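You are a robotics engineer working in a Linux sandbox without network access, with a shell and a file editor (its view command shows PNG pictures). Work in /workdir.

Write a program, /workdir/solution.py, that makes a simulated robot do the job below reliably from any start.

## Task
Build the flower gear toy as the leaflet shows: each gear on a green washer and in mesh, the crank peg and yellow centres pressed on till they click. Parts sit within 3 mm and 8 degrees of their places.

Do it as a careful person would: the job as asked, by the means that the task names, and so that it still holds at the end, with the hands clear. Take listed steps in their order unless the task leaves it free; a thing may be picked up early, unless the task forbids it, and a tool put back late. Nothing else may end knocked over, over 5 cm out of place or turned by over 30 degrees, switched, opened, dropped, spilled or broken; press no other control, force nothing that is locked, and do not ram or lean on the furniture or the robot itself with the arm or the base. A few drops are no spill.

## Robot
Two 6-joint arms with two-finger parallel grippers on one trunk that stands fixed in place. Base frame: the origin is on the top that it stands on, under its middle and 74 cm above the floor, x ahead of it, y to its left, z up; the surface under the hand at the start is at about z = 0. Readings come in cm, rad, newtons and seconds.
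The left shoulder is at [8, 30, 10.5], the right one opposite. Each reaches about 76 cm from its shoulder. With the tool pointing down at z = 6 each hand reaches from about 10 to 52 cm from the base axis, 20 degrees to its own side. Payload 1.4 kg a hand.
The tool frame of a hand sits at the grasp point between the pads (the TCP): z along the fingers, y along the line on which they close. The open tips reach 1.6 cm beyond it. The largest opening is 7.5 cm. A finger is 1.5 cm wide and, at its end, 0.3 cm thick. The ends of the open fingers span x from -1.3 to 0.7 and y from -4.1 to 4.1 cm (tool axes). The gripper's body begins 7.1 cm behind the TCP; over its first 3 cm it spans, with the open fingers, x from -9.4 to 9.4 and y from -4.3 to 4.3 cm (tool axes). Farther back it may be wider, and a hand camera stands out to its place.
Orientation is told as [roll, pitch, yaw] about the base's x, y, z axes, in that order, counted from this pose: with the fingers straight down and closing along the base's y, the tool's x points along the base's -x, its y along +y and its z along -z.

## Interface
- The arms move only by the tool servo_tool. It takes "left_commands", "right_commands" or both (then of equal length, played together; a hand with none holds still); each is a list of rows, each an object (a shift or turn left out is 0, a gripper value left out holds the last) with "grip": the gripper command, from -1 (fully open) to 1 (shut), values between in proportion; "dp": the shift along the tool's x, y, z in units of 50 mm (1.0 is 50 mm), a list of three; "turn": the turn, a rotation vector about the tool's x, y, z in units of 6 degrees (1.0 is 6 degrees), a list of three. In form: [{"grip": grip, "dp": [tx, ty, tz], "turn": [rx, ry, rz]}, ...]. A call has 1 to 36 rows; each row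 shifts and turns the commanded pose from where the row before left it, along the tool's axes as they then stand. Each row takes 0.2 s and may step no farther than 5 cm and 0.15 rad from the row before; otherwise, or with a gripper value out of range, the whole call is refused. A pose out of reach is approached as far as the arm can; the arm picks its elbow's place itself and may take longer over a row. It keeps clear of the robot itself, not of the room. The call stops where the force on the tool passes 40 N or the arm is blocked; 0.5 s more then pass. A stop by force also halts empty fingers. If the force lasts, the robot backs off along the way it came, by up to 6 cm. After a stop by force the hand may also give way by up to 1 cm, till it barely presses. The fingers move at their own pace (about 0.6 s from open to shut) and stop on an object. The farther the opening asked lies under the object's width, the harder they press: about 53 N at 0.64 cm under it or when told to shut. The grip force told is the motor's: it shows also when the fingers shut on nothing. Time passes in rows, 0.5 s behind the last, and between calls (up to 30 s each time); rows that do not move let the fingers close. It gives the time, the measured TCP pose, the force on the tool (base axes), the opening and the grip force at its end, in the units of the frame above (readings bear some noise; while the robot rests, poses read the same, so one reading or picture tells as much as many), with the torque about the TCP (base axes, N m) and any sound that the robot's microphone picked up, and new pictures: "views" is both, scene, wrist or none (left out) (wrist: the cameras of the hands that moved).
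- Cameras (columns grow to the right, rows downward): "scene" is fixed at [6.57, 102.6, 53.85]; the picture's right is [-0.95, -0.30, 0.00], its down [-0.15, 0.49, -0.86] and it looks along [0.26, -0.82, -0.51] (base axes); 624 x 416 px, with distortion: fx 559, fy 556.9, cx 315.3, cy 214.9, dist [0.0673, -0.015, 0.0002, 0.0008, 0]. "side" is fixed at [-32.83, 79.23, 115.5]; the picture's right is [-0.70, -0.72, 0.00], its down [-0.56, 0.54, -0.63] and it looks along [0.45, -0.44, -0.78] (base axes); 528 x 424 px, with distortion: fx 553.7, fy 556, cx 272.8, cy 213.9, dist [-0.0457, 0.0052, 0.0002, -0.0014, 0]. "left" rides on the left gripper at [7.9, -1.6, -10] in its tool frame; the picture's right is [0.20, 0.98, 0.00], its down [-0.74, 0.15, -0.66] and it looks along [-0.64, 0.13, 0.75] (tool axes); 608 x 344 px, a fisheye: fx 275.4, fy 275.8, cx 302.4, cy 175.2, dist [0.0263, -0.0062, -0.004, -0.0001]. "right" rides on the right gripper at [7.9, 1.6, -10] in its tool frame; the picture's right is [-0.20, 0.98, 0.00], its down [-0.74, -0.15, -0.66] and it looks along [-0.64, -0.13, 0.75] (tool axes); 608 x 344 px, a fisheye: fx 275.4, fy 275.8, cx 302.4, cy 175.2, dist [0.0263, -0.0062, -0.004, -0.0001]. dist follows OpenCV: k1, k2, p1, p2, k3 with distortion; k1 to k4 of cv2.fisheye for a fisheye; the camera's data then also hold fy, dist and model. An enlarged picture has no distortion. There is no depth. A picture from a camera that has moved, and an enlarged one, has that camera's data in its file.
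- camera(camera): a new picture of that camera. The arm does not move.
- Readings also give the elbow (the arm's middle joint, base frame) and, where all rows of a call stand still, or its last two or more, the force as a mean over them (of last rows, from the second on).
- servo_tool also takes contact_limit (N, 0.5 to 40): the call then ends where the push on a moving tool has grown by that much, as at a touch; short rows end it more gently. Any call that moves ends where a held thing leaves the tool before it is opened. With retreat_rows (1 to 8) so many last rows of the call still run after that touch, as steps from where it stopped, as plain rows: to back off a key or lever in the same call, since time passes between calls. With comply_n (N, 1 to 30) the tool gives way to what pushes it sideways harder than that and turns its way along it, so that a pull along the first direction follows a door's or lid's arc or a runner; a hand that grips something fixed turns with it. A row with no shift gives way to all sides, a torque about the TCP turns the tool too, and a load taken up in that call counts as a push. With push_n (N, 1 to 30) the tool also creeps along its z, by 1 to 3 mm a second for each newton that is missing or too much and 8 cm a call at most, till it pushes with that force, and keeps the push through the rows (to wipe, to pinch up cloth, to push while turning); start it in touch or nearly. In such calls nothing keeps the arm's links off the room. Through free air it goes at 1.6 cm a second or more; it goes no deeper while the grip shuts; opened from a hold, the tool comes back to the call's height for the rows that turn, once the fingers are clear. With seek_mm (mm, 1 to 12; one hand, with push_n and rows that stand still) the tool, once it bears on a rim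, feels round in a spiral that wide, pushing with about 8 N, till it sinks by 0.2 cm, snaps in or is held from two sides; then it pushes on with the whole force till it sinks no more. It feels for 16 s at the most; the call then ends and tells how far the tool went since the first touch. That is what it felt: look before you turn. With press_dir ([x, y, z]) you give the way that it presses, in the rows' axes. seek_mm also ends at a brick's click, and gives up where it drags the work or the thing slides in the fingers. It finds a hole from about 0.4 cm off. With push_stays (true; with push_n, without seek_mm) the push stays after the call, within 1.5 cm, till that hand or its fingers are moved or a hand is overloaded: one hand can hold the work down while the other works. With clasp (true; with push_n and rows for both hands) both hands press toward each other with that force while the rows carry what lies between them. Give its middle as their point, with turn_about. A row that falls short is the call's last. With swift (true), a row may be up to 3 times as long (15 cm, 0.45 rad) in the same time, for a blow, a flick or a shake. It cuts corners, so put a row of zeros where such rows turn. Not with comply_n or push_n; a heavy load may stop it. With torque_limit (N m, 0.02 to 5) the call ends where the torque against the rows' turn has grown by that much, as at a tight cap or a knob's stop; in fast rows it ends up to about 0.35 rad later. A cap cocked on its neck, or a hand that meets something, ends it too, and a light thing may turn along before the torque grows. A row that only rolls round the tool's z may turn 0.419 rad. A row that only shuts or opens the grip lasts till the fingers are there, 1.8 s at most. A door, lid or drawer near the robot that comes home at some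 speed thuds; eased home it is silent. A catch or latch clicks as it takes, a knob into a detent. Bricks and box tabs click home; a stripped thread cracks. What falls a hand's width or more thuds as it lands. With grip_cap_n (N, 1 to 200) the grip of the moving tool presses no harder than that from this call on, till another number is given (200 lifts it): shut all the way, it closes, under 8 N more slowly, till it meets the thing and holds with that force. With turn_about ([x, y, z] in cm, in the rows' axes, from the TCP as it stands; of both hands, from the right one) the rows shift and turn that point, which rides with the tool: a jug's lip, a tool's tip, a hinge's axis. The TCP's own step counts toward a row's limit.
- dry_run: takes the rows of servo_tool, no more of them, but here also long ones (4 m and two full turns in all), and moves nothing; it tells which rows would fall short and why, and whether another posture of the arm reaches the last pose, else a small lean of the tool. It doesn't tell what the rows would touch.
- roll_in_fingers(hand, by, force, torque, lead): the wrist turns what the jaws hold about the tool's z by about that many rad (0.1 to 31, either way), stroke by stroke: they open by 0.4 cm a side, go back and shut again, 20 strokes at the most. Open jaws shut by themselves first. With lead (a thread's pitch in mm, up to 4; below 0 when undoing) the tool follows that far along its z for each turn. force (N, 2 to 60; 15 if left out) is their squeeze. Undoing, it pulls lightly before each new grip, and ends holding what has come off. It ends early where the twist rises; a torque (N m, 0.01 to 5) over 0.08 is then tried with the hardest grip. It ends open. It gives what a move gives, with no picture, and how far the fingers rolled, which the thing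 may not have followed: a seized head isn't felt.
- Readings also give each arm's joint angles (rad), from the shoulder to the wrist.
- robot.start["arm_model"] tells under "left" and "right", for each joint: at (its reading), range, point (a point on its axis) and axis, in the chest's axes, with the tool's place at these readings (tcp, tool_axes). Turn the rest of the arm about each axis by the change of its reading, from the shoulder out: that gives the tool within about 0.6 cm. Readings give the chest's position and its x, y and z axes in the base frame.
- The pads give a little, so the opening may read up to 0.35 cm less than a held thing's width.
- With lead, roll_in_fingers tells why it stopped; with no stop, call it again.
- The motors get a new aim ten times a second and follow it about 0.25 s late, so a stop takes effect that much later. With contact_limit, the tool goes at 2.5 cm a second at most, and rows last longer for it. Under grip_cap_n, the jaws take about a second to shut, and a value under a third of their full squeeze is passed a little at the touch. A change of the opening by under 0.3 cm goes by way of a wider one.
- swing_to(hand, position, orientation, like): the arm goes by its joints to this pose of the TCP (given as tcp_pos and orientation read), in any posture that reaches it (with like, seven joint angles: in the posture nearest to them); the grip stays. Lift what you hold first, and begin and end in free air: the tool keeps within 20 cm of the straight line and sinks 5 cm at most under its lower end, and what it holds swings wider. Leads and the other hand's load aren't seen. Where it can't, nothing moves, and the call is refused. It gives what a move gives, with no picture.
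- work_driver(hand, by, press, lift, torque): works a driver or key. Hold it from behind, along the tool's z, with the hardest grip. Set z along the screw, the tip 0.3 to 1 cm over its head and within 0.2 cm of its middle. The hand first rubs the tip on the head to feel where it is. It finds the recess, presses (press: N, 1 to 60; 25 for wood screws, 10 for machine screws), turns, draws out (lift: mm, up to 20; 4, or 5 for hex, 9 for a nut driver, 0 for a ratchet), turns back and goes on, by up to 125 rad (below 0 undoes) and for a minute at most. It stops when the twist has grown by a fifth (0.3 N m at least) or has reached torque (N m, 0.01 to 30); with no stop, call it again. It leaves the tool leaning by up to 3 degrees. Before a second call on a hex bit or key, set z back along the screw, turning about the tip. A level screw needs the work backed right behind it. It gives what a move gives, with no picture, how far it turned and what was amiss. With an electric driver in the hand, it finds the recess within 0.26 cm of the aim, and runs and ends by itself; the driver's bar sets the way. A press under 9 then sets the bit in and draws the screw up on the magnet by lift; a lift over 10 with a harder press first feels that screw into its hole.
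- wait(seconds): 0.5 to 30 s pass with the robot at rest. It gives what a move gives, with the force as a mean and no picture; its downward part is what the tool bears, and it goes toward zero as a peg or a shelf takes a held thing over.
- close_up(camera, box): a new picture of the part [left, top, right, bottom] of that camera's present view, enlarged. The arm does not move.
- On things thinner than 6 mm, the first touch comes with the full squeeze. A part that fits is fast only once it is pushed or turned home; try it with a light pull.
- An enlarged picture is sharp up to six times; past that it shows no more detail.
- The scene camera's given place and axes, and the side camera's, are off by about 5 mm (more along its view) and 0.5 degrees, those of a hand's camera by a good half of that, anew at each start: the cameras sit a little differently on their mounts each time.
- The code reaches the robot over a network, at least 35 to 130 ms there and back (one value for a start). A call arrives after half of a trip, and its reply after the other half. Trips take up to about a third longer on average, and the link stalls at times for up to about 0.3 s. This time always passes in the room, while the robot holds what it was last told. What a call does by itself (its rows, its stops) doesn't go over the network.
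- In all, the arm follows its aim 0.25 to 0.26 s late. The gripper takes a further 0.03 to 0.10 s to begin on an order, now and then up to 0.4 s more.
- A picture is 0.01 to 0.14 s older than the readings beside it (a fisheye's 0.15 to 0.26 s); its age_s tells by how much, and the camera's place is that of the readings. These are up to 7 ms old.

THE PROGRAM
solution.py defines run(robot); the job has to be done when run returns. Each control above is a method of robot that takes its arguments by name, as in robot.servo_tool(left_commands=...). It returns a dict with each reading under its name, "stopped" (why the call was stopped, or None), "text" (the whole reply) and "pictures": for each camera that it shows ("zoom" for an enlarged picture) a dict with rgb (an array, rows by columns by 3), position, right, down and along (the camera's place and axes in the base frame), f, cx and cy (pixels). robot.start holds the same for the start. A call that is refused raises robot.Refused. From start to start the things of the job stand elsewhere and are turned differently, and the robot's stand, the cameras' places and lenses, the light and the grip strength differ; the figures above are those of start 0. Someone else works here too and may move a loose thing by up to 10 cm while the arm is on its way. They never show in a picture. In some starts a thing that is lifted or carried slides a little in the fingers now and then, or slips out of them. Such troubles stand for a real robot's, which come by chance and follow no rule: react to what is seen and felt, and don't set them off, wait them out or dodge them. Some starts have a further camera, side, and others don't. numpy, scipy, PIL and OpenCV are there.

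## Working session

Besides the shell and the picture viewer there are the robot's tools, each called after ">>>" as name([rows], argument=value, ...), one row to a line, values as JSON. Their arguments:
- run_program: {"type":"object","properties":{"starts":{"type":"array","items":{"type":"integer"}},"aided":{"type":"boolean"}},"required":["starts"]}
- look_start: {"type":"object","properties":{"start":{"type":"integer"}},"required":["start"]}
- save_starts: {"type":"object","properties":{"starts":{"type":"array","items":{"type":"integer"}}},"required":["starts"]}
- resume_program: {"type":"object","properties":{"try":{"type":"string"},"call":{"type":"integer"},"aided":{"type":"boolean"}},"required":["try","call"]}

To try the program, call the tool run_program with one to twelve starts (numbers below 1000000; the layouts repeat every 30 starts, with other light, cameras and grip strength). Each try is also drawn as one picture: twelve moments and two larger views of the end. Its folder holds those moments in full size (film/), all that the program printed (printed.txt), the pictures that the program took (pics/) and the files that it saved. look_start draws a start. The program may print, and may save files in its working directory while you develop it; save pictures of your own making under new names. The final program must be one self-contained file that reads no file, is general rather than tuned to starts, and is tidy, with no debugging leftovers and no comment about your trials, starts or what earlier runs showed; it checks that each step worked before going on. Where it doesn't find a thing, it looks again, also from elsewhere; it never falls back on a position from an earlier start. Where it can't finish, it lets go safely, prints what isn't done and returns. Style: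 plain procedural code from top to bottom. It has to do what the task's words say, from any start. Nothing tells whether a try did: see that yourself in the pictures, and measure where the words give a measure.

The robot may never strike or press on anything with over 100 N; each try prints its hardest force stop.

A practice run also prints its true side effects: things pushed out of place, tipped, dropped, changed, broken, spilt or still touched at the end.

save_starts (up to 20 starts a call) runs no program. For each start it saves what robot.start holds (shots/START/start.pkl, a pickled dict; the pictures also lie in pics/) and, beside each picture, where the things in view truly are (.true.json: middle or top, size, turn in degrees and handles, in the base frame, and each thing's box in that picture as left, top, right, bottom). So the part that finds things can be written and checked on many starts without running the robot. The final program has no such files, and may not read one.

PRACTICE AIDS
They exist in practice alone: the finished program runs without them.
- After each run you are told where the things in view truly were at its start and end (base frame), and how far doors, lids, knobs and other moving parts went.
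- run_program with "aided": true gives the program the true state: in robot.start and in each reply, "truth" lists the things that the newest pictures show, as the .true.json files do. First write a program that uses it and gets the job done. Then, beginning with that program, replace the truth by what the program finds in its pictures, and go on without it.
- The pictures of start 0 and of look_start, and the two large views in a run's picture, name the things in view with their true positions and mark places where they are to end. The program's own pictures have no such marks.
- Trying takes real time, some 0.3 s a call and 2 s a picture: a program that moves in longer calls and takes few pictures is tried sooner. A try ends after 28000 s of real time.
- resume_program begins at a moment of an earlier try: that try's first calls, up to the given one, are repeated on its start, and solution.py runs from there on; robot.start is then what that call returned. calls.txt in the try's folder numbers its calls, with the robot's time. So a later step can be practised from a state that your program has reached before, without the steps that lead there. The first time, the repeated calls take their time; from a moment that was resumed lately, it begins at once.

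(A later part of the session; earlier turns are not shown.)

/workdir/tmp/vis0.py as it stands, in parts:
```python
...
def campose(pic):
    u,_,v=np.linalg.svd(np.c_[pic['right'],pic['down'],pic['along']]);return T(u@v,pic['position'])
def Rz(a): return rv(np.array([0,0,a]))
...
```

View /workdir/tmp/a.png

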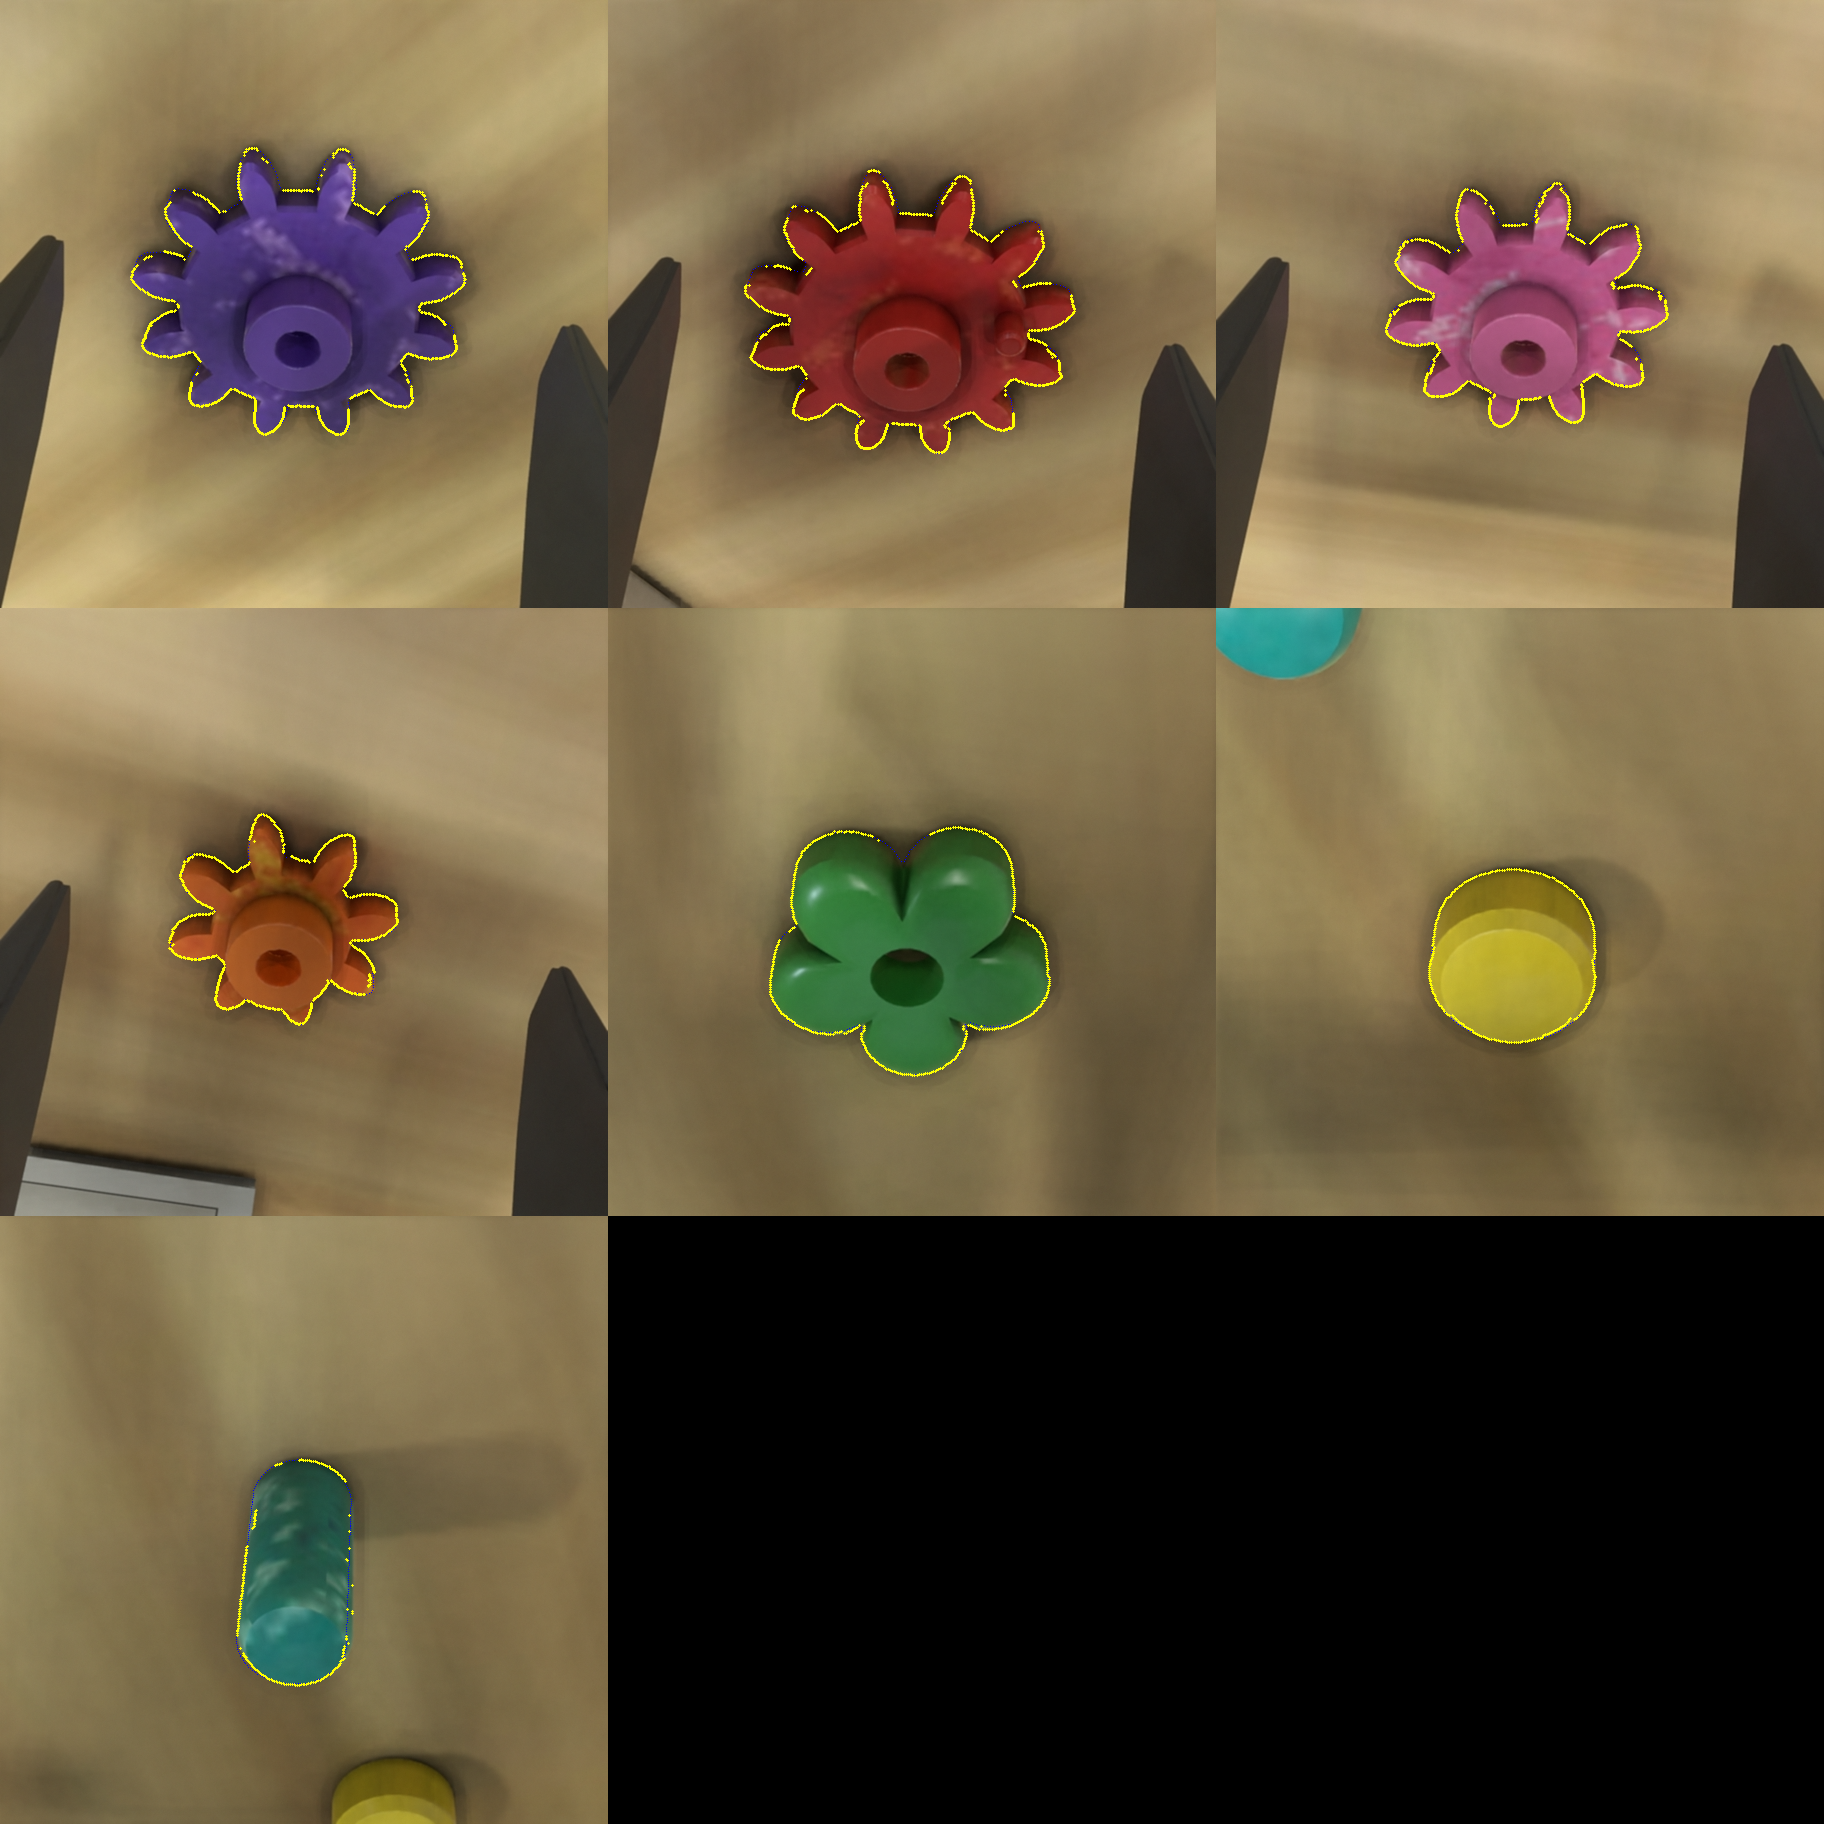

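```bash
mkdir -p /workdir/src; cd /workdir/src
cat > a_head.py <<'EOF'
"""Build the flower gear toy as its leaflet shows.

Lengths are in cm, angles in rad, poses are 4 x 4 matrices. The hand frame has its origin between the
fingertips, z up along the fingers, y along the closing line and x away from the hand's camera.
"""
from types import SimpleNamespace

import cv2
import numpy as np
from scipy.spatial.transform import Rotation

# The toy. The board's frame lies on the table under its middle, with the green strip towards -y.
BOARD_HALF = (13.0, 6.6)
BOARD_TOP = 2.3
AXLES = np.array([[-8.011, -0.488], [-3.703, 2.204], [-0.094, -0.616], [3.611, 2.076], [8.011, -0.464]])
AXLE_SHOULDER = BOARD_TOP + 2.8
AXLE_TOP = BOARD_TOP + 3.44
GEARS = ('red', 'blue', 'pink', 'orange', 'purple')
TEETH = {'red': 12, 'blue': 8, 'pink': 10, 'orange': 8, 'purple': 12}
WASHER, CENTRE, PEG = 'green', 'yellow', 'teal'
HEIGHT = {WASHER: 0.9, CENTRE: 1.2, PEG: 3.4, **dict.fromkeys(GEARS, 1.9)}
RADIUS = {WASHER: 1.75, CENTRE: 1.0, PEG: 0.7, **{gear: n / 4 + 0.35 for gear, n in TEETH.items()}}
FOLDS = {WASHER: 5, CENTRE: 0, PEG: 0, **TEETH}
DISC = 0.75
STUD = (1.9, 0.25, 0.7)

# Colours once the table's wood is balanced to WOOD: hue, its spread in degrees, least saturation.
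WOOD = np.array([180.0, 143.0, 92.0])
HUES = {'red': (4, 9, 0.5), 'orange': (21, 8, 0.62), 'yellow': (50, 9, 0.5), 'green': (107, 27, 0.28),
        'teal': (160, 26, 0.2), 'blue': (224, 20, 0.28), 'purple': (274, 24, 0.22), 'pink': (342, 13, 0.28)}

# The robot.
HANDS = ('left', 'right')
JOINTS = [0, 1, 3, 4, 5, 6]
FLIP = np.diag([-1.0, 1.0, -1.0, 1.0])
FRICTION_LAG = np.array([4.5, 12.0, 9.0, 9.0, 8.0, 7.0]) / 1000
PLAY_WIDTH = np.array([3.3, 1.5, 1.5, 1.5, 1.5, 1.5]) / 1000
WIDEST = 7.5
TIP_CORNER = (-0.7, 0.16, -1.6)
TIP_MIDDLE = np.array([-0.2, 0.0, -1.6])

# The estimator's state: the board, the part in view, and these terms for each arm.
BOARD, PART = slice(0, 3), slice(3, 6)
OFFSET, DRIFT, SAG, PLAY, MOUNT = (slice(i, i + 6) for i in range(0, 30, 6))
DRIFT_SIZE = np.array([1.2, 1.0, 1.5, 2.0, 2.0, 2.0]) / 1000


EOF
cat > b_geom.py <<'EOF'
# ---------------------------------------------------------------- geometry

def frame(rotation=np.eye(3), position=(0, 0, 0)):
    pose = np.zeros(np.shape(rotation)[:-2] + (4, 4))
    pose[..., :3, :3], pose[..., :3, 3], pose[..., 3, 3] = rotation, position, 1
    return pose


def spin(axis, angle):
    """Rotation matrices about the x, y or z axis (0, 1 or 2)."""
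    i, j = (axis + 1) % 3, (axis + 2) % 3
    matrix = np.zeros(np.shape(angle) + (3, 3))
    matrix[..., axis, axis] = 1
    matrix[..., i, i] = matrix[..., j, j] = np.cos(angle)
    matrix[..., j, i], matrix[..., i, j] = np.sin(angle), -np.sin(angle)
    return matrix


def flat(x, y, z=0.0, yaw=0.0):
    return frame(spin(2, yaw), (x, y, z))


def inverse(pose):
    return frame(pose[:3, :3].T, -pose[:3, :3].T @ pose[:3, 3])


def moved(pose, points):
    return np.asarray(points) @ pose[:3, :3].T + pose[:3, 3]


def twist(six):
    return frame(cv2.Rodrigues(np.array(six[3:], float))[0], six[:3])


def untwist(pose):
    return np.r_[pose[:3, 3], Rotation.from_matrix(pose[:3, :3]).as_rotvec()]


def yaw_of(pose):
    return np.arctan2(pose[1, 0], pose[0, 0])


def tilt_of(pose):
    return np.arccos(np.clip(pose[2, 2], -1, 1))


def wrapped(angle, period=2 * np.pi):
    return (angle + period / 2) % period - period / 2


def apart(a, b):
    return np.hypot(a[0] - b[0], a[1] - b[1])


def slopes(function, at, step=1e-5):
    """The Jacobian of a function, by differences."""
    value = function(at)
    return np.array([(function(at + step * unit) - value) / step for unit in np.eye(len(at))]).T


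def ring(rx, ry, z, x=0.0, y=0.0, yaw=0.0, count=32):
    angle = np.arange(count) * 2 * np.pi / count
    return np.c_[rx * np.cos(angle) + x, ry * np.sin(angle) + y, np.full(count, z)] @ spin(2, yaw).T


def rounded_box(half, radius, z, y=0.0):
    angle = np.concatenate([np.linspace(k, k + 1, 9) for k in range(4)]) * np.pi / 2
    corner = np.repeat([[1, 1], [-1, 1], [-1, -1], [1, -1]], 9, axis=0) * (np.array(half) - radius)
    return np.c_[corner + radius * np.c_[np.cos(angle), np.sin(angle)] + [0, y], np.full(36, z)]


def lathe(profile, rx=0.0, ry=0.0, **place):
    """A convex solid from (radius, height) pairs; rx and ry stretch it into an oval."""
    return np.vstack([ring(rx + r, ry + r, z, **place) for r, z in profile])


def shape_of(kind):
    """A thing as a list of convex solids: (colour, layer, corner points)."""
    if kind == 'board':
        strip = [rounded_box((5.985, 0.486), 0.02, z, -5.505) for z in (BOARD_TOP, BOARD_TOP + 0.2)]
        return [('white', 0, rounded_box(BOARD_HALF, 1.63, BOARD_TOP - 0.12)), ('green', 1, np.vstack(strip))]
    if kind == CENTRE:
        solids = [lathe([(0.97, 0), (1, 0.03), (1, 1.02), (0.84, 1.2)], count=64)]
    elif kind == PEG:
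        solids = [lathe([(0.67, 0), (0.7, 0.03), (0.7, 3.25), (0.58, 3.4)], count=48)]
    elif kind == WASHER:
        petal = [(0.58, 0), (0.67, 0.15), (0.67, 0.7), (0.55, 0.87)]
        solids = [lathe([(0.9, 0), (0.9, 0.9)])]
        solids += [lathe(petal, x=1.08, yaw=k * 2 * np.pi / 5, count=24) for k in range(5)]
    else:
        n = TEETH[kind]
        solids = [lathe([(n / 4 - 0.59, 0), (n / 4 - 0.59, DISC)], count=48), lathe([(1, DISC), (1, 1.9)], count=48)]
        solids += [lathe([(0, 0), (0, DISC - 0.06), (-0.06, DISC)], 0.69, 0.322, x=RADIUS[kind] - 0.69,
                         yaw=k * 2 * np.pi / n, count=20) for k in range(n)]
    return [(kind, 0, solid) for solid in solids]


EOF
cat > c_vision.py <<'EOF'
# ---------------------------------------------------------------- pictures

def camera_pose(picture):
    u, _, v = np.linalg.svd(np.c_[picture['right'], picture['down'], picture['along']])
    return frame(u @ v, picture['position'])


def pixels(picture, points):
    """Where points, given in the camera's frame, show in the picture."""
    x, y, z = np.moveaxis(points, -1, 0)
    k = picture.get('dist', np.zeros(5))
    if picture.get('model') == 'fisheye':
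        r = np.maximum(np.hypot(x, y), 1e-9)
        angle = np.arctan2(r, z)
        square = np.minimum(angle ** 2, 1.7)
        scale = angle * (1 + square * (k[0] + square * (k[1] + square * (k[2] + square * k[3])))) / r
        a, b = x * scale, y * scale
    else:
        a, b = x / np.maximum(z, 1e-3), y / np.maximum(z, 1e-3)
        square = np.minimum(a * a + b * b, 1.0)
        scale = 1 + square * (k[0] + square * (k[1] + square * k[4]))
        a, b = a * scale, b * scale
    return np.stack([picture['f'] * a + picture['cx'], picture.get('fy', picture['f']) * b + picture['cy']], -1)


def in_picture(picture, spots, margin=4):
    height, width = picture['rgb'].shape[:2]
    x, y = spots[..., 0], spots[..., 1]
    inside = (x > margin) & (x < width - 1 - margin) & (y > margin) & (y < height - 1 - margin)
    if picture.get('model') == 'fisheye':
        inside &= np.hypot(x - picture['cx'], y - picture['cy']) < 0.485 * width - margin
    return inside


def hsv_of(rgb):
    flat_rgb = np.clip(rgb, 0, None).astype(np.float32).reshape(1, -1, 3) / 255
    return cv2.cvtColor(flat_rgb, cv2.COLOR_RGB2HSV).reshape(rgb.shape)


def looks(colour, hsv):
    hue, saturation, value = np.moveaxis(hsv, -1, 0)
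    if colour == 'white':
        return (saturation < 0.27) & (value > 0.4)
    if colour == 'dark':
        return (saturation < 0.3) & (value < 0.36) | (value < 0.08)
    if colour == 'wood':
        return (np.abs(hue - 34) < 7) & (saturation > 0.3) & (saturation < 0.68) & (value > 0.2)
    middle, spread, least = HUES[colour]
    return (np.abs(wrapped(hue - middle, 360)) < spread) & (saturation > least) & (value > 0.1)


def colour_gain(picture):
    """The gains that bring the table's wood to its usual colour."""
    hue, saturation, value = np.moveaxis(hsv_of(picture['rgb']), -1, 0)
    wood = (hue > 18) & (hue < 52) & (saturation > 0.28) & (saturation < 0.75) & (value > 0.3)
    return WOOD / np.median(picture['rgb'][wood], axis=0) if wood.mean() > 0.05 else np.ones(3)


def balanced(picture, gain):
    image = (picture['rgb'] * gain).astype(np.float32)
    return {**picture, 'image': image, 'gain': gain}


def outline(shape, eye, step):
    """Points on a shape's silhouette as seen from eye: positions, tangents and colours."""
    hulls, samples = [], []
    for index, (_, _, corners) in enumerate(shape):
        shadow = eye[:2] + (corners[:, :2] - eye[:2]) * (eye[2] / (eye[2] - corners[:, 2]))[:, None]
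        first = cv2.convexHull(shadow.astype(np.float32), returnPoints=False)[:, 0]
        second = np.roll(first, -1)
        side = shadow[second] - shadow[first]
        length = np.maximum(np.linalg.norm(side, axis=1), 1e-9)
        normal = np.c_[side[:, 1], -side[:, 0]] / length[:, None]
        hulls.append((normal, (normal * shadow[first]).sum(1)))
        walked = np.r_[0, np.cumsum(length)]
        stops = np.arange(step / 2, walked[-1], step)
        edge = np.searchsorted(walked, stops) - 1
        share = ((stops - walked[edge]) / length[edge])[:, None]
        along = corners[second[edge]] - corners[first[edge]]
        samples.append(np.c_[corners[first[edge]] + along * share, along,
                             shadow[first[edge]] + side[edge] * share, np.full(len(edge), index)])
    samples = np.vstack(samples)
    owner = samples[:, 8].astype(int)
    layer = np.array([solid[1] for solid in shape])[owner]
    free = np.ones(len(samples), bool)
    for index, (normal, bound) in enumerate(hulls):
        covered = (samples[:, 6:8] @ normal.T - bound).max(1) < 0.03
        free &= ~(covered & (owner != index) & (shape[index][1] >= layer))
    return samples[free, :3], samples[free, 3:6], np.array([solid[0] for solid in shape])[owner[free]]


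def edges(picture, pose, points, tangents, colours, reach):
    """Search across a predicted outline for the thing's edge: found or not, where, and the normals."""
    spot = pixels(picture, moved(pose, points))
    along = pixels(picture, moved(pose, points + tangents * 1e-3)) - spot
    along /= np.maximum(np.linalg.norm(along, axis=1), 1e-12)[:, None]
    normal = np.c_[-along[:, 1], along[:, 0]]
    offset = np.arange(-reach - 4, reach + 4.01, 0.5)
    line = spot[:, None] + normal[:, None] * offset[None, :, None]
    profile = sum(cv2.remap(picture['image'], (line + k * along[:, None]).astype(np.float32), None, cv2.INTER_CUBIC)
                  for k in (-1, 0, 1)) / 3
    change = np.roll(profile, -1, 1) - np.roll(profile, 1, 1)
    behind = np.roll(profile, -6, 1)
    brighter = (change * behind).sum(2) / np.maximum(np.linalg.norm(behind, axis=2), 1)
    shadow_proof = np.where(colours == 'white', 0.0, 0.96)[:, None]
    strength = np.sqrt(np.maximum((change ** 2).sum(2) - shadow_proof * brighter ** 2, 0))
    hsv = hsv_of(profile)
    fitting = np.zeros(strength.shape, bool)
    for colour in set(colours):
        rows = colours == colour
        like = looks(colour, hsv[rows])
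        ends = ~np.roll(like, -5, 1) | (colour == 'white') & (brighter[rows] < -15)
        fitting[rows] = np.roll(like, 5, 1) & ends
    dark = looks('dark', hsv)
    fitting &= ~np.roll(dark, -5, 1) & ~np.roll(dark, -7, 1) & (np.abs(offset) <= reach)
    fitting &= (strength >= np.roll(strength, 1, 1)) & (strength > np.roll(strength, -1, 1))
    score = np.where(fitting, strength * np.exp(-0.5 * (offset / reach) ** 2), 0)
    row, best = np.arange(len(spot)), np.clip(score.argmax(1), 1, len(offset) - 2)
    before, peak, after = (strength[row, best + k] for k in (-1, 0, 1))
    shift = offset[best] + np.clip(0.25 * (before - after) / np.minimum(before - 2 * peak + after, -1e-6), -1, 1)
    return (score[row, best] > 2.5) & in_picture(picture, spot), spot + normal * shift[:, None], normal


def fit(picture, shape, guess, doubt, start=None, reach=None):
    """Fit a shape's pose (in the camera's frame) to its edges, given a guess and that guess's covariance."""
    pose = guess if start is None else start
    scale = picture['f'] / np.linalg.norm(pose[:3, 3])
    size = max(np.abs(solid[2]).max() for solid in shape)
    if reach is None:
        reach = 2.5 * np.sqrt(np.trace(doubt[:3, :3]) + size ** 2 * np.trace(doubt[3:, 3:]) / 2)
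    widest = np.clip(reach * scale, 6, 36)
    trust, knowledge = np.linalg.inv(doubt), np.zeros((6, 6))
    result = SimpleNamespace(pose=pose, doubt=doubt, length=0.0, share=0.0)
    step = max(2.5 / scale, size / 60)
    for search in [*np.geomspace(widest, 3, 2 + int(np.log2(widest / 3) * 1.5)), 3]:
        if inverse(pose)[2, 3] < 4:
            return result
        points, tangents, colours = outline(shape, inverse(pose)[:3, 3], step)
        found, target, normal = edges(picture, pose, points, tangents, colours, search)
        if found.sum() < 12:
            return result

        def misses(six):
            return ((pixels(picture, moved(pose @ twist(six), points[found])) - target[found]) * normal[found]).sum(1)

        for _ in range(3):
            miss, jacobian = misses(np.zeros(6)), slopes(misses, np.zeros(6))
            noise = max(1.5 * np.median(np.abs(miss)), 0.2)
            weight = 1 / (1 + (miss / noise / 2) ** 2) ** 2 / noise ** 2 / 6
            knowledge = jacobian.T @ (jacobian * weight[:, None])
            pull = jacobian.T @ (weight * miss) + trust @ untwist(inverse(guess) @ pose)
            pose = pose @ twist(-np.linalg.solve(knowledge + trust, pull))
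    close = np.abs(miss) < max(0.7, 0.025 * scale)
    return SimpleNamespace(pose=pose, doubt=np.linalg.inv(knowledge + trust), length=close.sum() * step,
                           share=close.sum() / len(points), noise=noise)


EOF
cat > d_arm.py <<'EOF'
# ---------------------------------------------------------------- the arms

def arm_of(start, hand, terms):
    """An arm's dimensions. In its plane a point is the complex number height + i * reach."""
    model = start['arm_model'][hand]
    sign = np.sign(model['axis'][0][2])
    arm = SimpleNamespace(name=hand, side=-sign, terms=terms, signs=np.array([sign, 1, 1, 1, -sign, -sign]))
    q = angles(arm, model['at'])
    arm.low, arm.high = np.sort([angles(arm, ends) for ends in np.array(model['range']).T], axis=0)
    points = np.array(model['point'])[JOINTS] + start['chest position']
    tcp, down = np.array(model['tcp']) + start['chest position'], np.array(model['tool_axes'][2])
    arm.base = np.r_[points[0, :2], 0]
    arm.tool = (tcp - points[4]) @ down
    chain = (np.vstack([points[1:4], tcp - arm.tool * down]) - arm.base) @ spin(2, q[0])
    chain = chain[:, 2] + 1j * chain[:, 0]
    arm.links = np.r_[chain[0], np.diff(chain) * np.exp(-1j * np.cumsum(q[1:4]))]
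    arm.q, arm.way = angles(arm, start[hand + '_joint angles']), np.zeros(6)
    arm.aim = arm.q.copy()
    read = frame(Rotation.from_euler('xyz', start[hand + '_orientation']).as_matrix(), start[hand + '_tcp_pos'])
    arm.mount = inverse(read) @ camera_pose(start['pictures'][hand])
    arm.opening = start[hand + '_grip_width']
    arm.held = None
    return arm


def angles(arm, reading):
    return (np.array(reading)[JOINTS] - [0, 0, 0, 0, np.pi / 2, 0]) * arm.signs


def skeleton(arm, q):
    """Shoulder, elbow, wrist and the hand's pivot."""
    pitch = np.concatenate([np.zeros_like(q[..., :1]), np.cumsum(q[..., 1:4], -1)], -1)
    chain = np.cumsum(arm.links * np.exp(1j * pitch), -1)
    return arm.base + np.stack([chain.imag * np.cos(q[..., :1]), chain.imag * np.sin(q[..., :1]), chain.real], -1)


def forward(arm, q):
    rotation = spin(2, q[..., 0]) @ spin(1, q[..., 1:4].sum(-1) - np.pi) @ spin(0, q[..., 4]) @ spin(2, q[..., 5])
    return frame(rotation, skeleton(arm, q)[..., 3, :] - arm.tool * rotation[..., 2])


def backward(arm, pose):
    """The joint angles for a hand pose; beyond the arm's reach the elbow is stretched."""
    pivot = pose[..., :3, 3] + arm.tool * pose[..., :3, 2] - arm.base
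    heading = np.arctan2(pivot[..., 1], pivot[..., 0])
    local = spin(2, -heading) @ pose[..., :3, :3]
    pitch = np.arctan2(local[..., 0, 2], local[..., 2, 2]) + np.pi
    shoulder, upper, fore, last = arm.links
    span = pivot[..., 2] + 1j * np.hypot(pivot[..., 0], pivot[..., 1]) - shoulder - last * np.exp(1j * pitch)
    cosine = (np.abs(span) ** 2 - abs(upper) ** 2 - abs(fore) ** 2) / (2 * abs(upper) * abs(fore))
    elbow = np.arccos(np.clip(cosine, -1, 1)) + np.angle(upper / fore)
    lift = np.angle(span / (upper + fore * np.exp(1j * elbow)))
    return np.stack([heading, lift, elbow, pitch - lift - elbow, -np.arcsin(np.clip(local[..., 1, 2], -1, 1)),
                     np.arctan2(local[..., 1, 0], local[..., 1, 1])], -1)


def bend(arm, state, q, way):
    """How far the links stand from what the motors read: offsets, sag under weight and play."""
    terms = state[arm.terms]
    pitch = np.r_[0, np.cumsum(q[1:4])]
    reach = (arm.links * np.exp(1j * pitch)).imag
    lever = np.cumsum(reach[::-1])[::-1] + arm.tool * np.sin(pitch[3])
    load = np.r_[0, lever[1:], arm.tool * np.sin(q[4]), 0] / 30
    return terms[OFFSET] + terms[DRIFT] + terms[SAG] * load + terms[PLAY] * way


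def hand_pose(job, arm, state=None):
    state = job.state if state is None else state
    return forward(arm, arm.q + bend(arm, state, arm.q, arm.way))


def mount_pose(job, arm, state=None):
    state = job.state if state is None else state
    return arm.mount @ twist(state[arm.terms][MOUNT])


def eye_pose(job, arm, state=None):
    return hand_pose(job, arm, state) @ mount_pose(job, arm, state)


def lying(state, slot, z=0.0):
    x, y, yaw = state[slot]
    return flat(x, y, z, yaw)


# ---------------------------------------------------------------- the estimator

def begin(robot):
    job = SimpleNamespace(robot=robot, reply=robot.start, state=np.zeros(66))
    job.arms = [arm_of(robot.start, hand, slice(6 + 30 * i, 36 + 30 * i)) for i, hand in enumerate(HANDS)]
    spread = np.r_[[0.05] * 6, DRIFT_SIZE, [0.01] * 6, [0.002] * 6, [0.4] * 3, [0.006] * 3]
    job.doubt = np.diag(np.r_[[1.0] * 6, spread, spread] ** 2)
    for arm in job.arms:
        job.state[arm.terms][PLAY] = -PLAY_WIDTH * [1, 0.3, 0.3, 0.7, 0.7, 0.5]
    job.shapes = {kind: shape_of(kind) for kind in ('board', *HEIGHT)}
    return job


def forget(job, slot, value, spread):
    job.state[slot] = value
    job.doubt[slot, :] = job.doubt[:, slot] = 0
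    job.doubt[slot, slot] = np.diag(np.square(spread))


def correct(job, misses, noise):
    """An iterated Kalman step that drives misses(state), whose covariance is noise, towards zero."""
    state = job.state
    for _ in range(3):
        jacobian = slopes(misses, state)
        gain = job.doubt @ jacobian.T @ np.linalg.inv(jacobian @ job.doubt @ jacobian.T + noise)
        state = job.state - gain @ (misses(state) + jacobian @ (job.state - state))
    keep = np.eye(len(state)) - gain @ jacobian
    job.state, job.doubt = state, keep @ job.doubt @ keep.T + gain @ noise @ gain.T


def expected(job, arm, slot):
    """The pose in which a hand's camera should see the board or the part, and its covariance."""
    def seen(state):
        return inverse(eye_pose(job, arm, state)) @ lying(state, slot)

    guess = seen(job.state)
    jacobian = slopes(lambda state: untwist(inverse(guess) @ seen(state)), job.state)
    return guess, jacobian @ job.doubt @ jacobian.T + np.eye(6) * 1e-8


def absorb(job, arm, slot, guess, doubt, found, floor):
    """Take a fit that was made with (guess, doubt) as its prior into the state."""
    knowledge = np.linalg.inv(found.doubt) - np.linalg.inv(doubt) + np.eye(6) * 1e-3
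    noise = np.linalg.inv(knowledge)
    measured = found.pose @ twist(noise @ np.linalg.solve(doubt, untwist(inverse(guess) @ found.pose)) * 0)
    beyond = noise @ np.linalg.solve(doubt, untwist(inverse(guess) @ found.pose))
    correct(job, lambda state: untwist(inverse(measured) @ inverse(eye_pose(job, arm, state)) @ lying(state, slot))
            - beyond, noise + np.diag(np.square(floor)))


# ---------------------------------------------------------------- motion

def take(job, reply):
    """Take in a reply's readings. The drift of an arm's joints is forgotten as they move."""
    job.reply = reply
    for arm in job.arms:
        q = angles(arm, reply[arm.name + '_joint angles'])
        change = q - arm.q
        arm.q, arm.way = q, np.clip(arm.way + change / PLAY_WIDTH, -1, 1)
        arm.opening = reply[arm.name + '_grip_width']
        if np.abs(change).max() > 1e-6:
            drift = np.arange(len(job.state))[arm.terms][DRIFT]
            kept = 0.85 * np.exp(-np.abs(change).max() / 0.3)
            job.state[drift] *= kept
            job.doubt[drift, :] *= kept
            job.doubt[:, drift] *= kept
            job.doubt[drift, drift] += (1 - kept ** 2) * DRIFT_SIZE ** 2
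        if arm.name in reply.get('pictures', {}):
            picture = reply['pictures'][arm.name]
            arm.picture = balanced(picture, colour_gain(picture))
    return reply


def aim_for(job, arm, pose, since=None):
    """The joint aim that brings the hand to a true pose, allowing for play and friction."""
    true = backward(arm, pose)
    now = arm.q + bend(arm, job.state, arm.q, arm.way)
    change = true - (now if since is None else backward(arm, since))
    way = np.sign(change)
    aim = true - bend(arm, job.state, true - (now - arm.q), way) + FRICTION_LAG * way
    if since is None:
        aim = np.where(np.abs(change) < [0.0006, 0.0007, 0.0008, 0.0012, 0.0015, 0.006], arm.aim, aim)
    return aim


def rows_between(start, end, pace):
    """Rows that take the tool along a straight line between two hand poses."""
    step = inverse(start @ FLIP) @ end @ FLIP
    turn = untwist(step)[3:]
    count = int(max(1, np.ceil(np.linalg.norm(step[:3, 3]) / pace), np.ceil(np.linalg.norm(turn) / 0.14)))
    rows = []
    for i in range(count):
        shift = twist(np.r_[0, 0, 0, -turn * i / count])[:3, :3] @ step[:3, 3] / count
        rows.append({'dp': (shift / 5).tolist(), 'turn': (np.degrees(turn) / count / 6).tolist()})
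    return rows


def servo(job, arm, rows, **options):
    reply = take(job, job.robot.servo_tool(**{arm.name + '_commands': rows}, **options))
    return reply


def steer(job, arm, aims, pace=3.0, rest=0, opening=None, look=False, **options):
    """Go through joint aims in straight lines. Returns False if the move was stopped."""
    poses = [forward(arm, aim) for aim in [arm.aim, *aims]]
    rows = [row for a, b in zip(poses, poses[1:]) for row in rows_between(a, b, pace)]
    rows += [{'dp': [0, 0, 0]} for _ in range(rest + 2 * look)]
    if opening is not None:
        rows[0]['grip'] = float(np.clip(1 - 2 * opening / WIDEST, -1, 1))
    while rows:
        batch, rows = rows[:36], rows[36:]
        reply = servo(job, arm, batch, **options, **({'views': 'wrist'} if look and not rows else {}))
        if reply['stopped']:
            return False
    if aims:
        arm.aim = aims[-1]
    return True


def move(job, arm, *poses, **options):
    """Take the hand through true poses."""
    aims = [aim_for(job, arm, pose, since) for since, pose in zip((None, *poses), poses)]
    return steer(job, arm, aims, **options)


def close_up(job, arm, point, half):
    """An enlarged picture round a point, given in the camera's frame, at least half cm to each side."""
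    height, width = arm.picture['rgb'].shape[:2]
    size = int(np.clip(half * arm.picture['f'] / np.linalg.norm(point), 52, height // 2))
    x, y = np.clip(pixels(arm.picture, point), size, [width - size, height - size]).astype(int).tolist()
    reply = job.robot.close_up(camera=arm.name, box=[x - size, y - size, x + size, y + size])
    return balanced(reply['pictures']['zoom'], arm.picture['gain'])


EOF
cat /workdir/tmp/fing2.py; cat /workdir/runs/007_start9/pics/006_zoom.json /workdir/runs/007_start9/pics/004_left.json;  python3 - <<'EOF'
import pickle
L=pickle.load(open('/workdir/runs/007_start9/log.pkl','rb'))
for t,r in L[:5]: print(t,[k for k in r], {c:[k for k in p] for c,p in r.get('pictures',{}).items()})
EOF
```

```text
from geo import *
from base import rot,R0
crops=[]
for run in ('007_start9','007_start22'):
    L=pickle.load(open(f'runs/{run}/log.pkl','rb'));rows={}
    for (t0,r0),(t,r) in zip(L,L[1:]):
        if t=='zoom' and r['thing']=='fingers':
            h=r0['cmd'][0];pic=r['pictures']['zoom'];w=r0[h+'_grip_width']
            M=inv(campose(pic))@T(rot(r0[h+'_orientation'])@R0,r0[h+'_tcp_pos']);C=inv(M)
            d=islike('dark',pic['rgb']);out=[]
            for s in (1,-1):
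                u=pixels(pic,app(M,np.array([[-.7,s*(w/2+.15),-1.6]])))[0].astype(int)
                x0=max(0,u[0]-45);sub=d[u[1]-50:u[1]+60,x0:u[0]+45];yy,xx=np.nonzero(sub);top=yy.min();sel=yy<top+5
                tip=np.array([xx[sel].mean()+x0,top+u[1]-50])
                ray=C[:3,:3]@np.r_[(tip-[pic['cx'],pic['cy']])/pic['f'],1];P=C[:3,3]+ray*(-1.6-C[2,3])/ray[2];out.append(P[:2])
                if run=='007_start9' and h=='left':
                    t=tip.astype(int);crops.append(cv2.resize(cv2.getRectSubPix(pic['rgb'][:,:,::-1].copy(),(60,110),(float(t[0]),float(t[1]+45))),None,fx=3,fy=3,interpolation=cv2.INTER_CUBIC))
            print(run,h,w,out[0],out[1],'sep-w %.2f'%(out[0][1]-out[1][1]-w),'mid %.2f'%((out[0][1]+out[1][1])/2))
cv2.imwrite('tmp/a.png',np.clip(np.hstack(crops)*1.8,0,255))
{"position": [22.35, 28.33, 24.1], "right": [-0.2065, 0.9784, -0.0036], "down": [0.745, 0.1596, 0.6476], "along": [0.6342, 0.1311, -0.762], "f": 756.5, "cx": 298.5, "cy": 353.5, "age_s": 0.183}{"position": [22.35, 28.33, 24.1], "right": [-0.2065, 0.9784, -0.0036], "down": [0.7451, 0.1596, 0.6476], "along": [0.6342, 0.1311, -0.762], "f": 275.4, "cx": 302.4, "cy": 175.2, "fy": 275.8, "dist": [0.0263, -0.0062, -0.004, -0.0001], "model": "fisheye", "age_s": 0.182} ['stopped', 'time_s', 'left_tcp_pos', 'left_orientation', 'left_wrist_force', 'left_torque', 'left_grip_width', 'left_finger_force', 'left_joint angles', 'left_elbow', 'right_tcp_pos', 'right_orientation', 'right_wrist_force', 'right_torque', 'right_grip_width', 'right_finger_force', 'right_joint angles', 'right_elbow', 'chest position', 'chest axes', 'truth', 'pictures', 'arm_model'] {'scene': ['position', 'right', 'down', 'along', 'f', 'cx', 'cy', 'fy', 'dist', 'model', 'age_s', 'rgb'], 'right': ['position', 'right',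 'down', 'along', 'f', 'cx', 'cy', 'fy', 'dist', 'model', 'age_s', 'rgb'], 'left': ['position', 'right', 'down', 'along', 'f', 'cx', 'cy', 'fy', 'dist', 'model', 'age_s', 'rgb'], 'side': ['position', 'right', 'down', 'along', 'f', 'cx', 'cy', 'fy', 'dist', 'model', 'age_s', 'rgb']}
swing ['stopped', 'time_s', 'left_tcp_pos', 'left_orientation', 'left_wrist_force', 'left_torque', 'left_grip_width', 'left_finger_force', 'left_joint angles', 'left_elbow', 'right_tcp_pos', 'right_orientation', 'right_wrist_force', 'right_torque', 'right_grip_width', 'right_finger_force', 'right_joint angles', 'right_elbow', 'chest position', 'chest axes', 'truth', 'pictures'] {}
fingers ['stopped', 'time_s', 'left_tcp_pos', 'left_orientation', 'left_wrist_force', 'left_mean force', 'left_torque', 'left_grip_width', 'left_finger_force', 'left_joint angles', 'left_elbow', 'right_tcp_pos', 'right_orientation', 'right_wrist_force', 'right_mean force', 'right_torque', 'right_grip_width', 'right_finger_force', 'right_joint angles', 'right_elbow', "left joints allow a turn about the tool's z of", 'chest position', 'chest axes', 'truth', 'pictures', 'cmd'] {'left': ['position', 'right', 'down', 'along', 'f', 'cx', 'cy', 'fy', 'dist', 'model', 'age_s', 'rgb']}
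zoom ['stopped', 'text', '2.75 times; it has an f, cx and cy of its own', 'truth', 'pictures', 'thing'] {'zoom': ['position', 'right', 'down', 'along', 'f', 'cx', 'cy', 'age_s', 'rgb']}
fingers ['stopped', 'time_s', 'left_tcp_pos', 'left_orientation', 'left_wrist_force', 'left_mean force', 'left_torque', 'left_grip_width', 'left_finger_force', 'left_joint angles', 'left_elbow', 'right_tcp_pos', 'right_orientation', 'right_wrist_force', 'right_mean force', 'right_torque', 'right_grip_width', 'right_finger_force', 'right_joint angles', 'right_elbow', "left joints allow a turn about the tool's z of", 'chest position', 'chest axes', 'truth', 'pictures', 'cmd'] {'left': ['position', 'right', 'down', 'along', 'f', 'cx', 'cy', 'fy', 'dist', 'model', 'age_s', 'rgb']}
```

```bash
cd /workdir; python3 - <<'EOF'
import re
s=open('src/d_arm.py').read()
s=s.replace("""    measured = found.pose @ twist(noise @ np.linalg.solve(doubt, untwist(inverse(guess) @ found.pose)) * 0)
""","").replace("untwist(inverse(measured) @ inverse","untwist(inverse(found.pose) @ inverse")
open('src/d_arm.py','w').write(s)
EOF
cat > tmp/lays.py <<'EOF'
import json,glob,numpy as np
def things(s):
    T={}
    for f in glob.glob(f'/workdir/shots/{s}/pics/*.true.json'):
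        for t in json.load(open(f))['things']: T[(t['name'],tuple(t['centre']))]=t
    return list(T.values())
if __name__=='__main__':
  for s in range(30):
    T=things(s);b=[t for t in T if t['name']=='gear board'][0]
    o='%2d B(%.0f,%.0f,%d)'%(s,*b['centre'][:2],b['yaw'])
    for n in ('leaf washer','petal gear','crank peg','flower centre'):
        o+=' %s:'%n.split()[1][0].upper()+''.join('(%.0f,%.0f)'%tuple(t['centre'][:2]) for t in T if t['name']==n)
    print(o)
EOF
python3 tmp/lays.py
```

```text
 0 B(41,24,-93) W:(21,27)(31,-11)(43,6)(33,-5)(40,-6) G:(44,59)(28,54)(45,44)(29,39)(15,43) P: C:(25,9)(27,-2)(19,-16)(19,35)(29,17)
 1 B(30,18,-91) W:(21,-0)(33,-17)(48,-17)(22,-9)(31,-26) G:(46,53)(31,42)(15,44)(16,35)(30,61) P: C:(15,25)(34,-0)(29,2)(41,12)(36,-7)
 2 B(31,12,-90) W:(48,19)(32,-27)(49,-13)(31,-6)(49,6) G:(38,50)(12,14)(36,32)(15,46)(19,33) P: C:(40,-10)(57,-4)(40,23)(36,-14)(25,-23)
 3 B(32,3,-91) W:(44,9)(21,-15)(28,-18)(18,-3)(43,-15) G:(41,30)(10,11)(32,42)(41,20)(29,26) P: C:(45,-1)(20,7)(46,-29)(30,-28)(16,-25)
 4 B(32,6,-90) W:(17,-1)(29,-20)(48,-18)(32,-33)(7,-15) G:(27,46)(16,10)(44,24)(46,9)(20,28) P: C:(34,-26)(42,-0)(39,-17)(46,-11)(30,-13)
 5 B(31,-15,-45) W:(55,-28)(41,-34)(62,-35)(27,-48)(53,-52) G:(19,8)(17,-27)(16,19)(13,-7)(3,-15) P: C:(28,-29)(38,-48)(52,-23)(47,-46)(38,-2)
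 6 B(32,16,-90) W:(33,-6)(37,-14)(18,-10)(46,3)(18,-18) G:(33,45)(24,37)(46,27)(14,19)(45,47) P: C:(27,-18)(21,12)(43,-19)(16,13)(43,16)
 7 B(34,23,-2) W:(15,11)(47,12)(25,-5)(44,-12)(34,1) G:(39,60)(25,39)(45,36)(18,60)(12,47) P: C:(16,29)(9,-1)(15,3)(48,4)(22,9)
 8 B(29,4,-87) W:(52,-13)(43,15)(28,-23)(17,-9)(47,-24) G:(44,32)(34,43)(26,29)(42,22)(5,12) P: C:(40,-3)(34,-24)(27,-13)(16,-29)(48,-3)
 9 B(32,6,-90) W:(17,11)(30,-20)(43,-18)(45,12)(20,-22) G:(22,41)(7,11)(44,-3)(14,23)(40,29) P:(16,4) C:(16,-2)(23,-10)(39,-12)(31,-28)
10 B(22,1,-90) W:(14,-25)(9,3)(2,-18)(9,-16)(19,-18) G:(16,25)(27,36)(7,13)(35,8)(34,20) P: C:(17,-33)(28,-21)(34,-34)(39,-25)(10,-9)
11 B(33,-6,-86) W:(45,2)(44,-23)(28,-28)(14,-25)(49,-6) G:(41,36)(29,14)(37,20)(47,24)(12,5) P: C:(31,-41)(45,-32)(34,-28)(19,-23)(18,-15)
12 B(33,-2,-93) W:(20,-12)(33,-26)(51,-30)(42,-20)(26,-20) G:(34,37)(38,26)(49,34)(31,28)(13,7) P: C:(13,-18)(44,-5)(27,-40)(19,-32)(18,-18)
13 B(23,2,-170) W:(40,-37)(35,-18)(17,-28)(44,2)(10,-12) G:(36,44)(30,28)(51,33)(43,12)(14,19) P: C:(38,-31)(39,-13)(40,-18)(33,14)(30,-32)
14 B(31,-7,-93) W:(33,-25)(12,1)(41,-35)(18,11)(25,-36) G:(38,23)(5,11)(24,19)(34,12)(32,34) P: C:(42,-12)(16,-4)(20,-21)(15,-34)(31,-38)
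15 B(31,-1,-89) W:(34,-40)(47,-16)(8,-7)(25,-26)(15,-4) G:(39,41)(44,14)(27,41)(45,2)(14,5) P: C:(26,-34)(42,-14)(40,-23)(20,-10)(43,-5)
16 B(26,10,-90) W:(27,-9)(37,2)(22,-26)(13,22)(6,11) G:(19,35)(36,50)(44,40)(42,14)(39,24) P: C:(25,-15)(36,13)(12,-1)(9,3)(35,-15)
17 B(35,23,92) W:(2,-13)(24,-15)(19,15)(36,4)(44,-16) G:(44,58)(27,64)(21,48)(21,30)(4,46) P: C:(10,0)(17,23)(48,3)(13,15)(27,6)
18 B(33,27,-92) W:(15,-2)(24,0)(14,-11)(50,-4)(35,2) G:(45,55)(22,54)(12,52)(13,41)(18,29) P: C:(44,12)(49,5)(22,16)(50,23)(20,-4)
19 B(25,8,-140) W:(46,10)(33,-1)(-4,-22)(17,-20)(4,-10) G:(49,39)(36,23)(50,17)(24,36)(17,21) P: C:(11,-6)(7,6)(27,-25)(-9,17)(11,-12)
20 B(28,-10,-89) W:(39,-46)(13,-18)(31,-50)(14,-12)(21,-38) G:(42,22)(4,14)(28,23)(29,11)(14,8) P: C:(39,-23)(39,-32)(34,-40)(32,-36)(42,-10)
21 B(32,2,-86) W:(14,-1)(33,-19)(16,-28)(22,5)(18,-9) G:(30,44)(14,17)(40,26)(23,26)(50,36) P: C:(43,10)(19,-4)(43,3)(46,-8)(22,-16)
22 B(31,9,-86) W:(46,13)(27,-16)(45,-3)(9,-3)(46,-19) G:(28,32)(17,25)(24,49)(42,31)(9,45) P: C:(36,-18)(28,-10)(11,-18)(20,-11)(20,-5)
23 B(35,22,0) W:(11,-16)(37,5)(25,-10)(55,-17)(34,-22) G:(21,41)(20,53)(35,47)(31,36)(19,8) P: C:(19,-16)(40,10)(26,7)(44,-3)(49,-12)
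24 B(32,11,-90) W:(42,-7)(13,-3)(25,-12)(18,3)(33,-17) G:(29,55)(32,28)(40,31)(25,38)(7,15) P: C:(13,-22)(59,-13)(46,7)(20,12)(48,-14)
25 B(32,16,-90) W:(17,21)(20,-0)(35,-6)(23,-12)(43,-10) G:(46,46)(26,35)(46,23)(26,47)(16,46) P: C:(38,-1)(12,19)(15,-4)(18,-25)(44,6)
26 B(30,-16,-92) W:(42,-15)(12,-16)(34,-46)(13,-38)(43,-38) G:(18,-7)(38,10)(31,23)(55,15)(13,8) P: C:(42,-31)(24,-48)(17,-23)(49,-38)(20,-14)
27 B(32,26,-90) W:(39,-16)(43,22)(44,9)(32,4)(21,18) G:(43,63)(19,30)(16,59)(14,38)(39,49) P: C:(25,-1)(30,-10)(46,29)(32,-1)(34,9)
28 B(32,16,-90) W:(34,-8)(16,-0)(24,-12)(19,6)(16,16) G:(42,38)(28,55)(44,16)(32,36)(22,35) P: C:(38,-27)(41,-14)(27,-18)(32,-2)(35,-22)
29 B(26,-6,178) W:(28,-38)(46,-29)(41,-38)(36,-44)(22,-31) G:(19,25)(50,17)(55,10)(34,13)(12,11) P: C:(20,-44)(29,-22)(43,-21)(31,-17)(44,-13)
```

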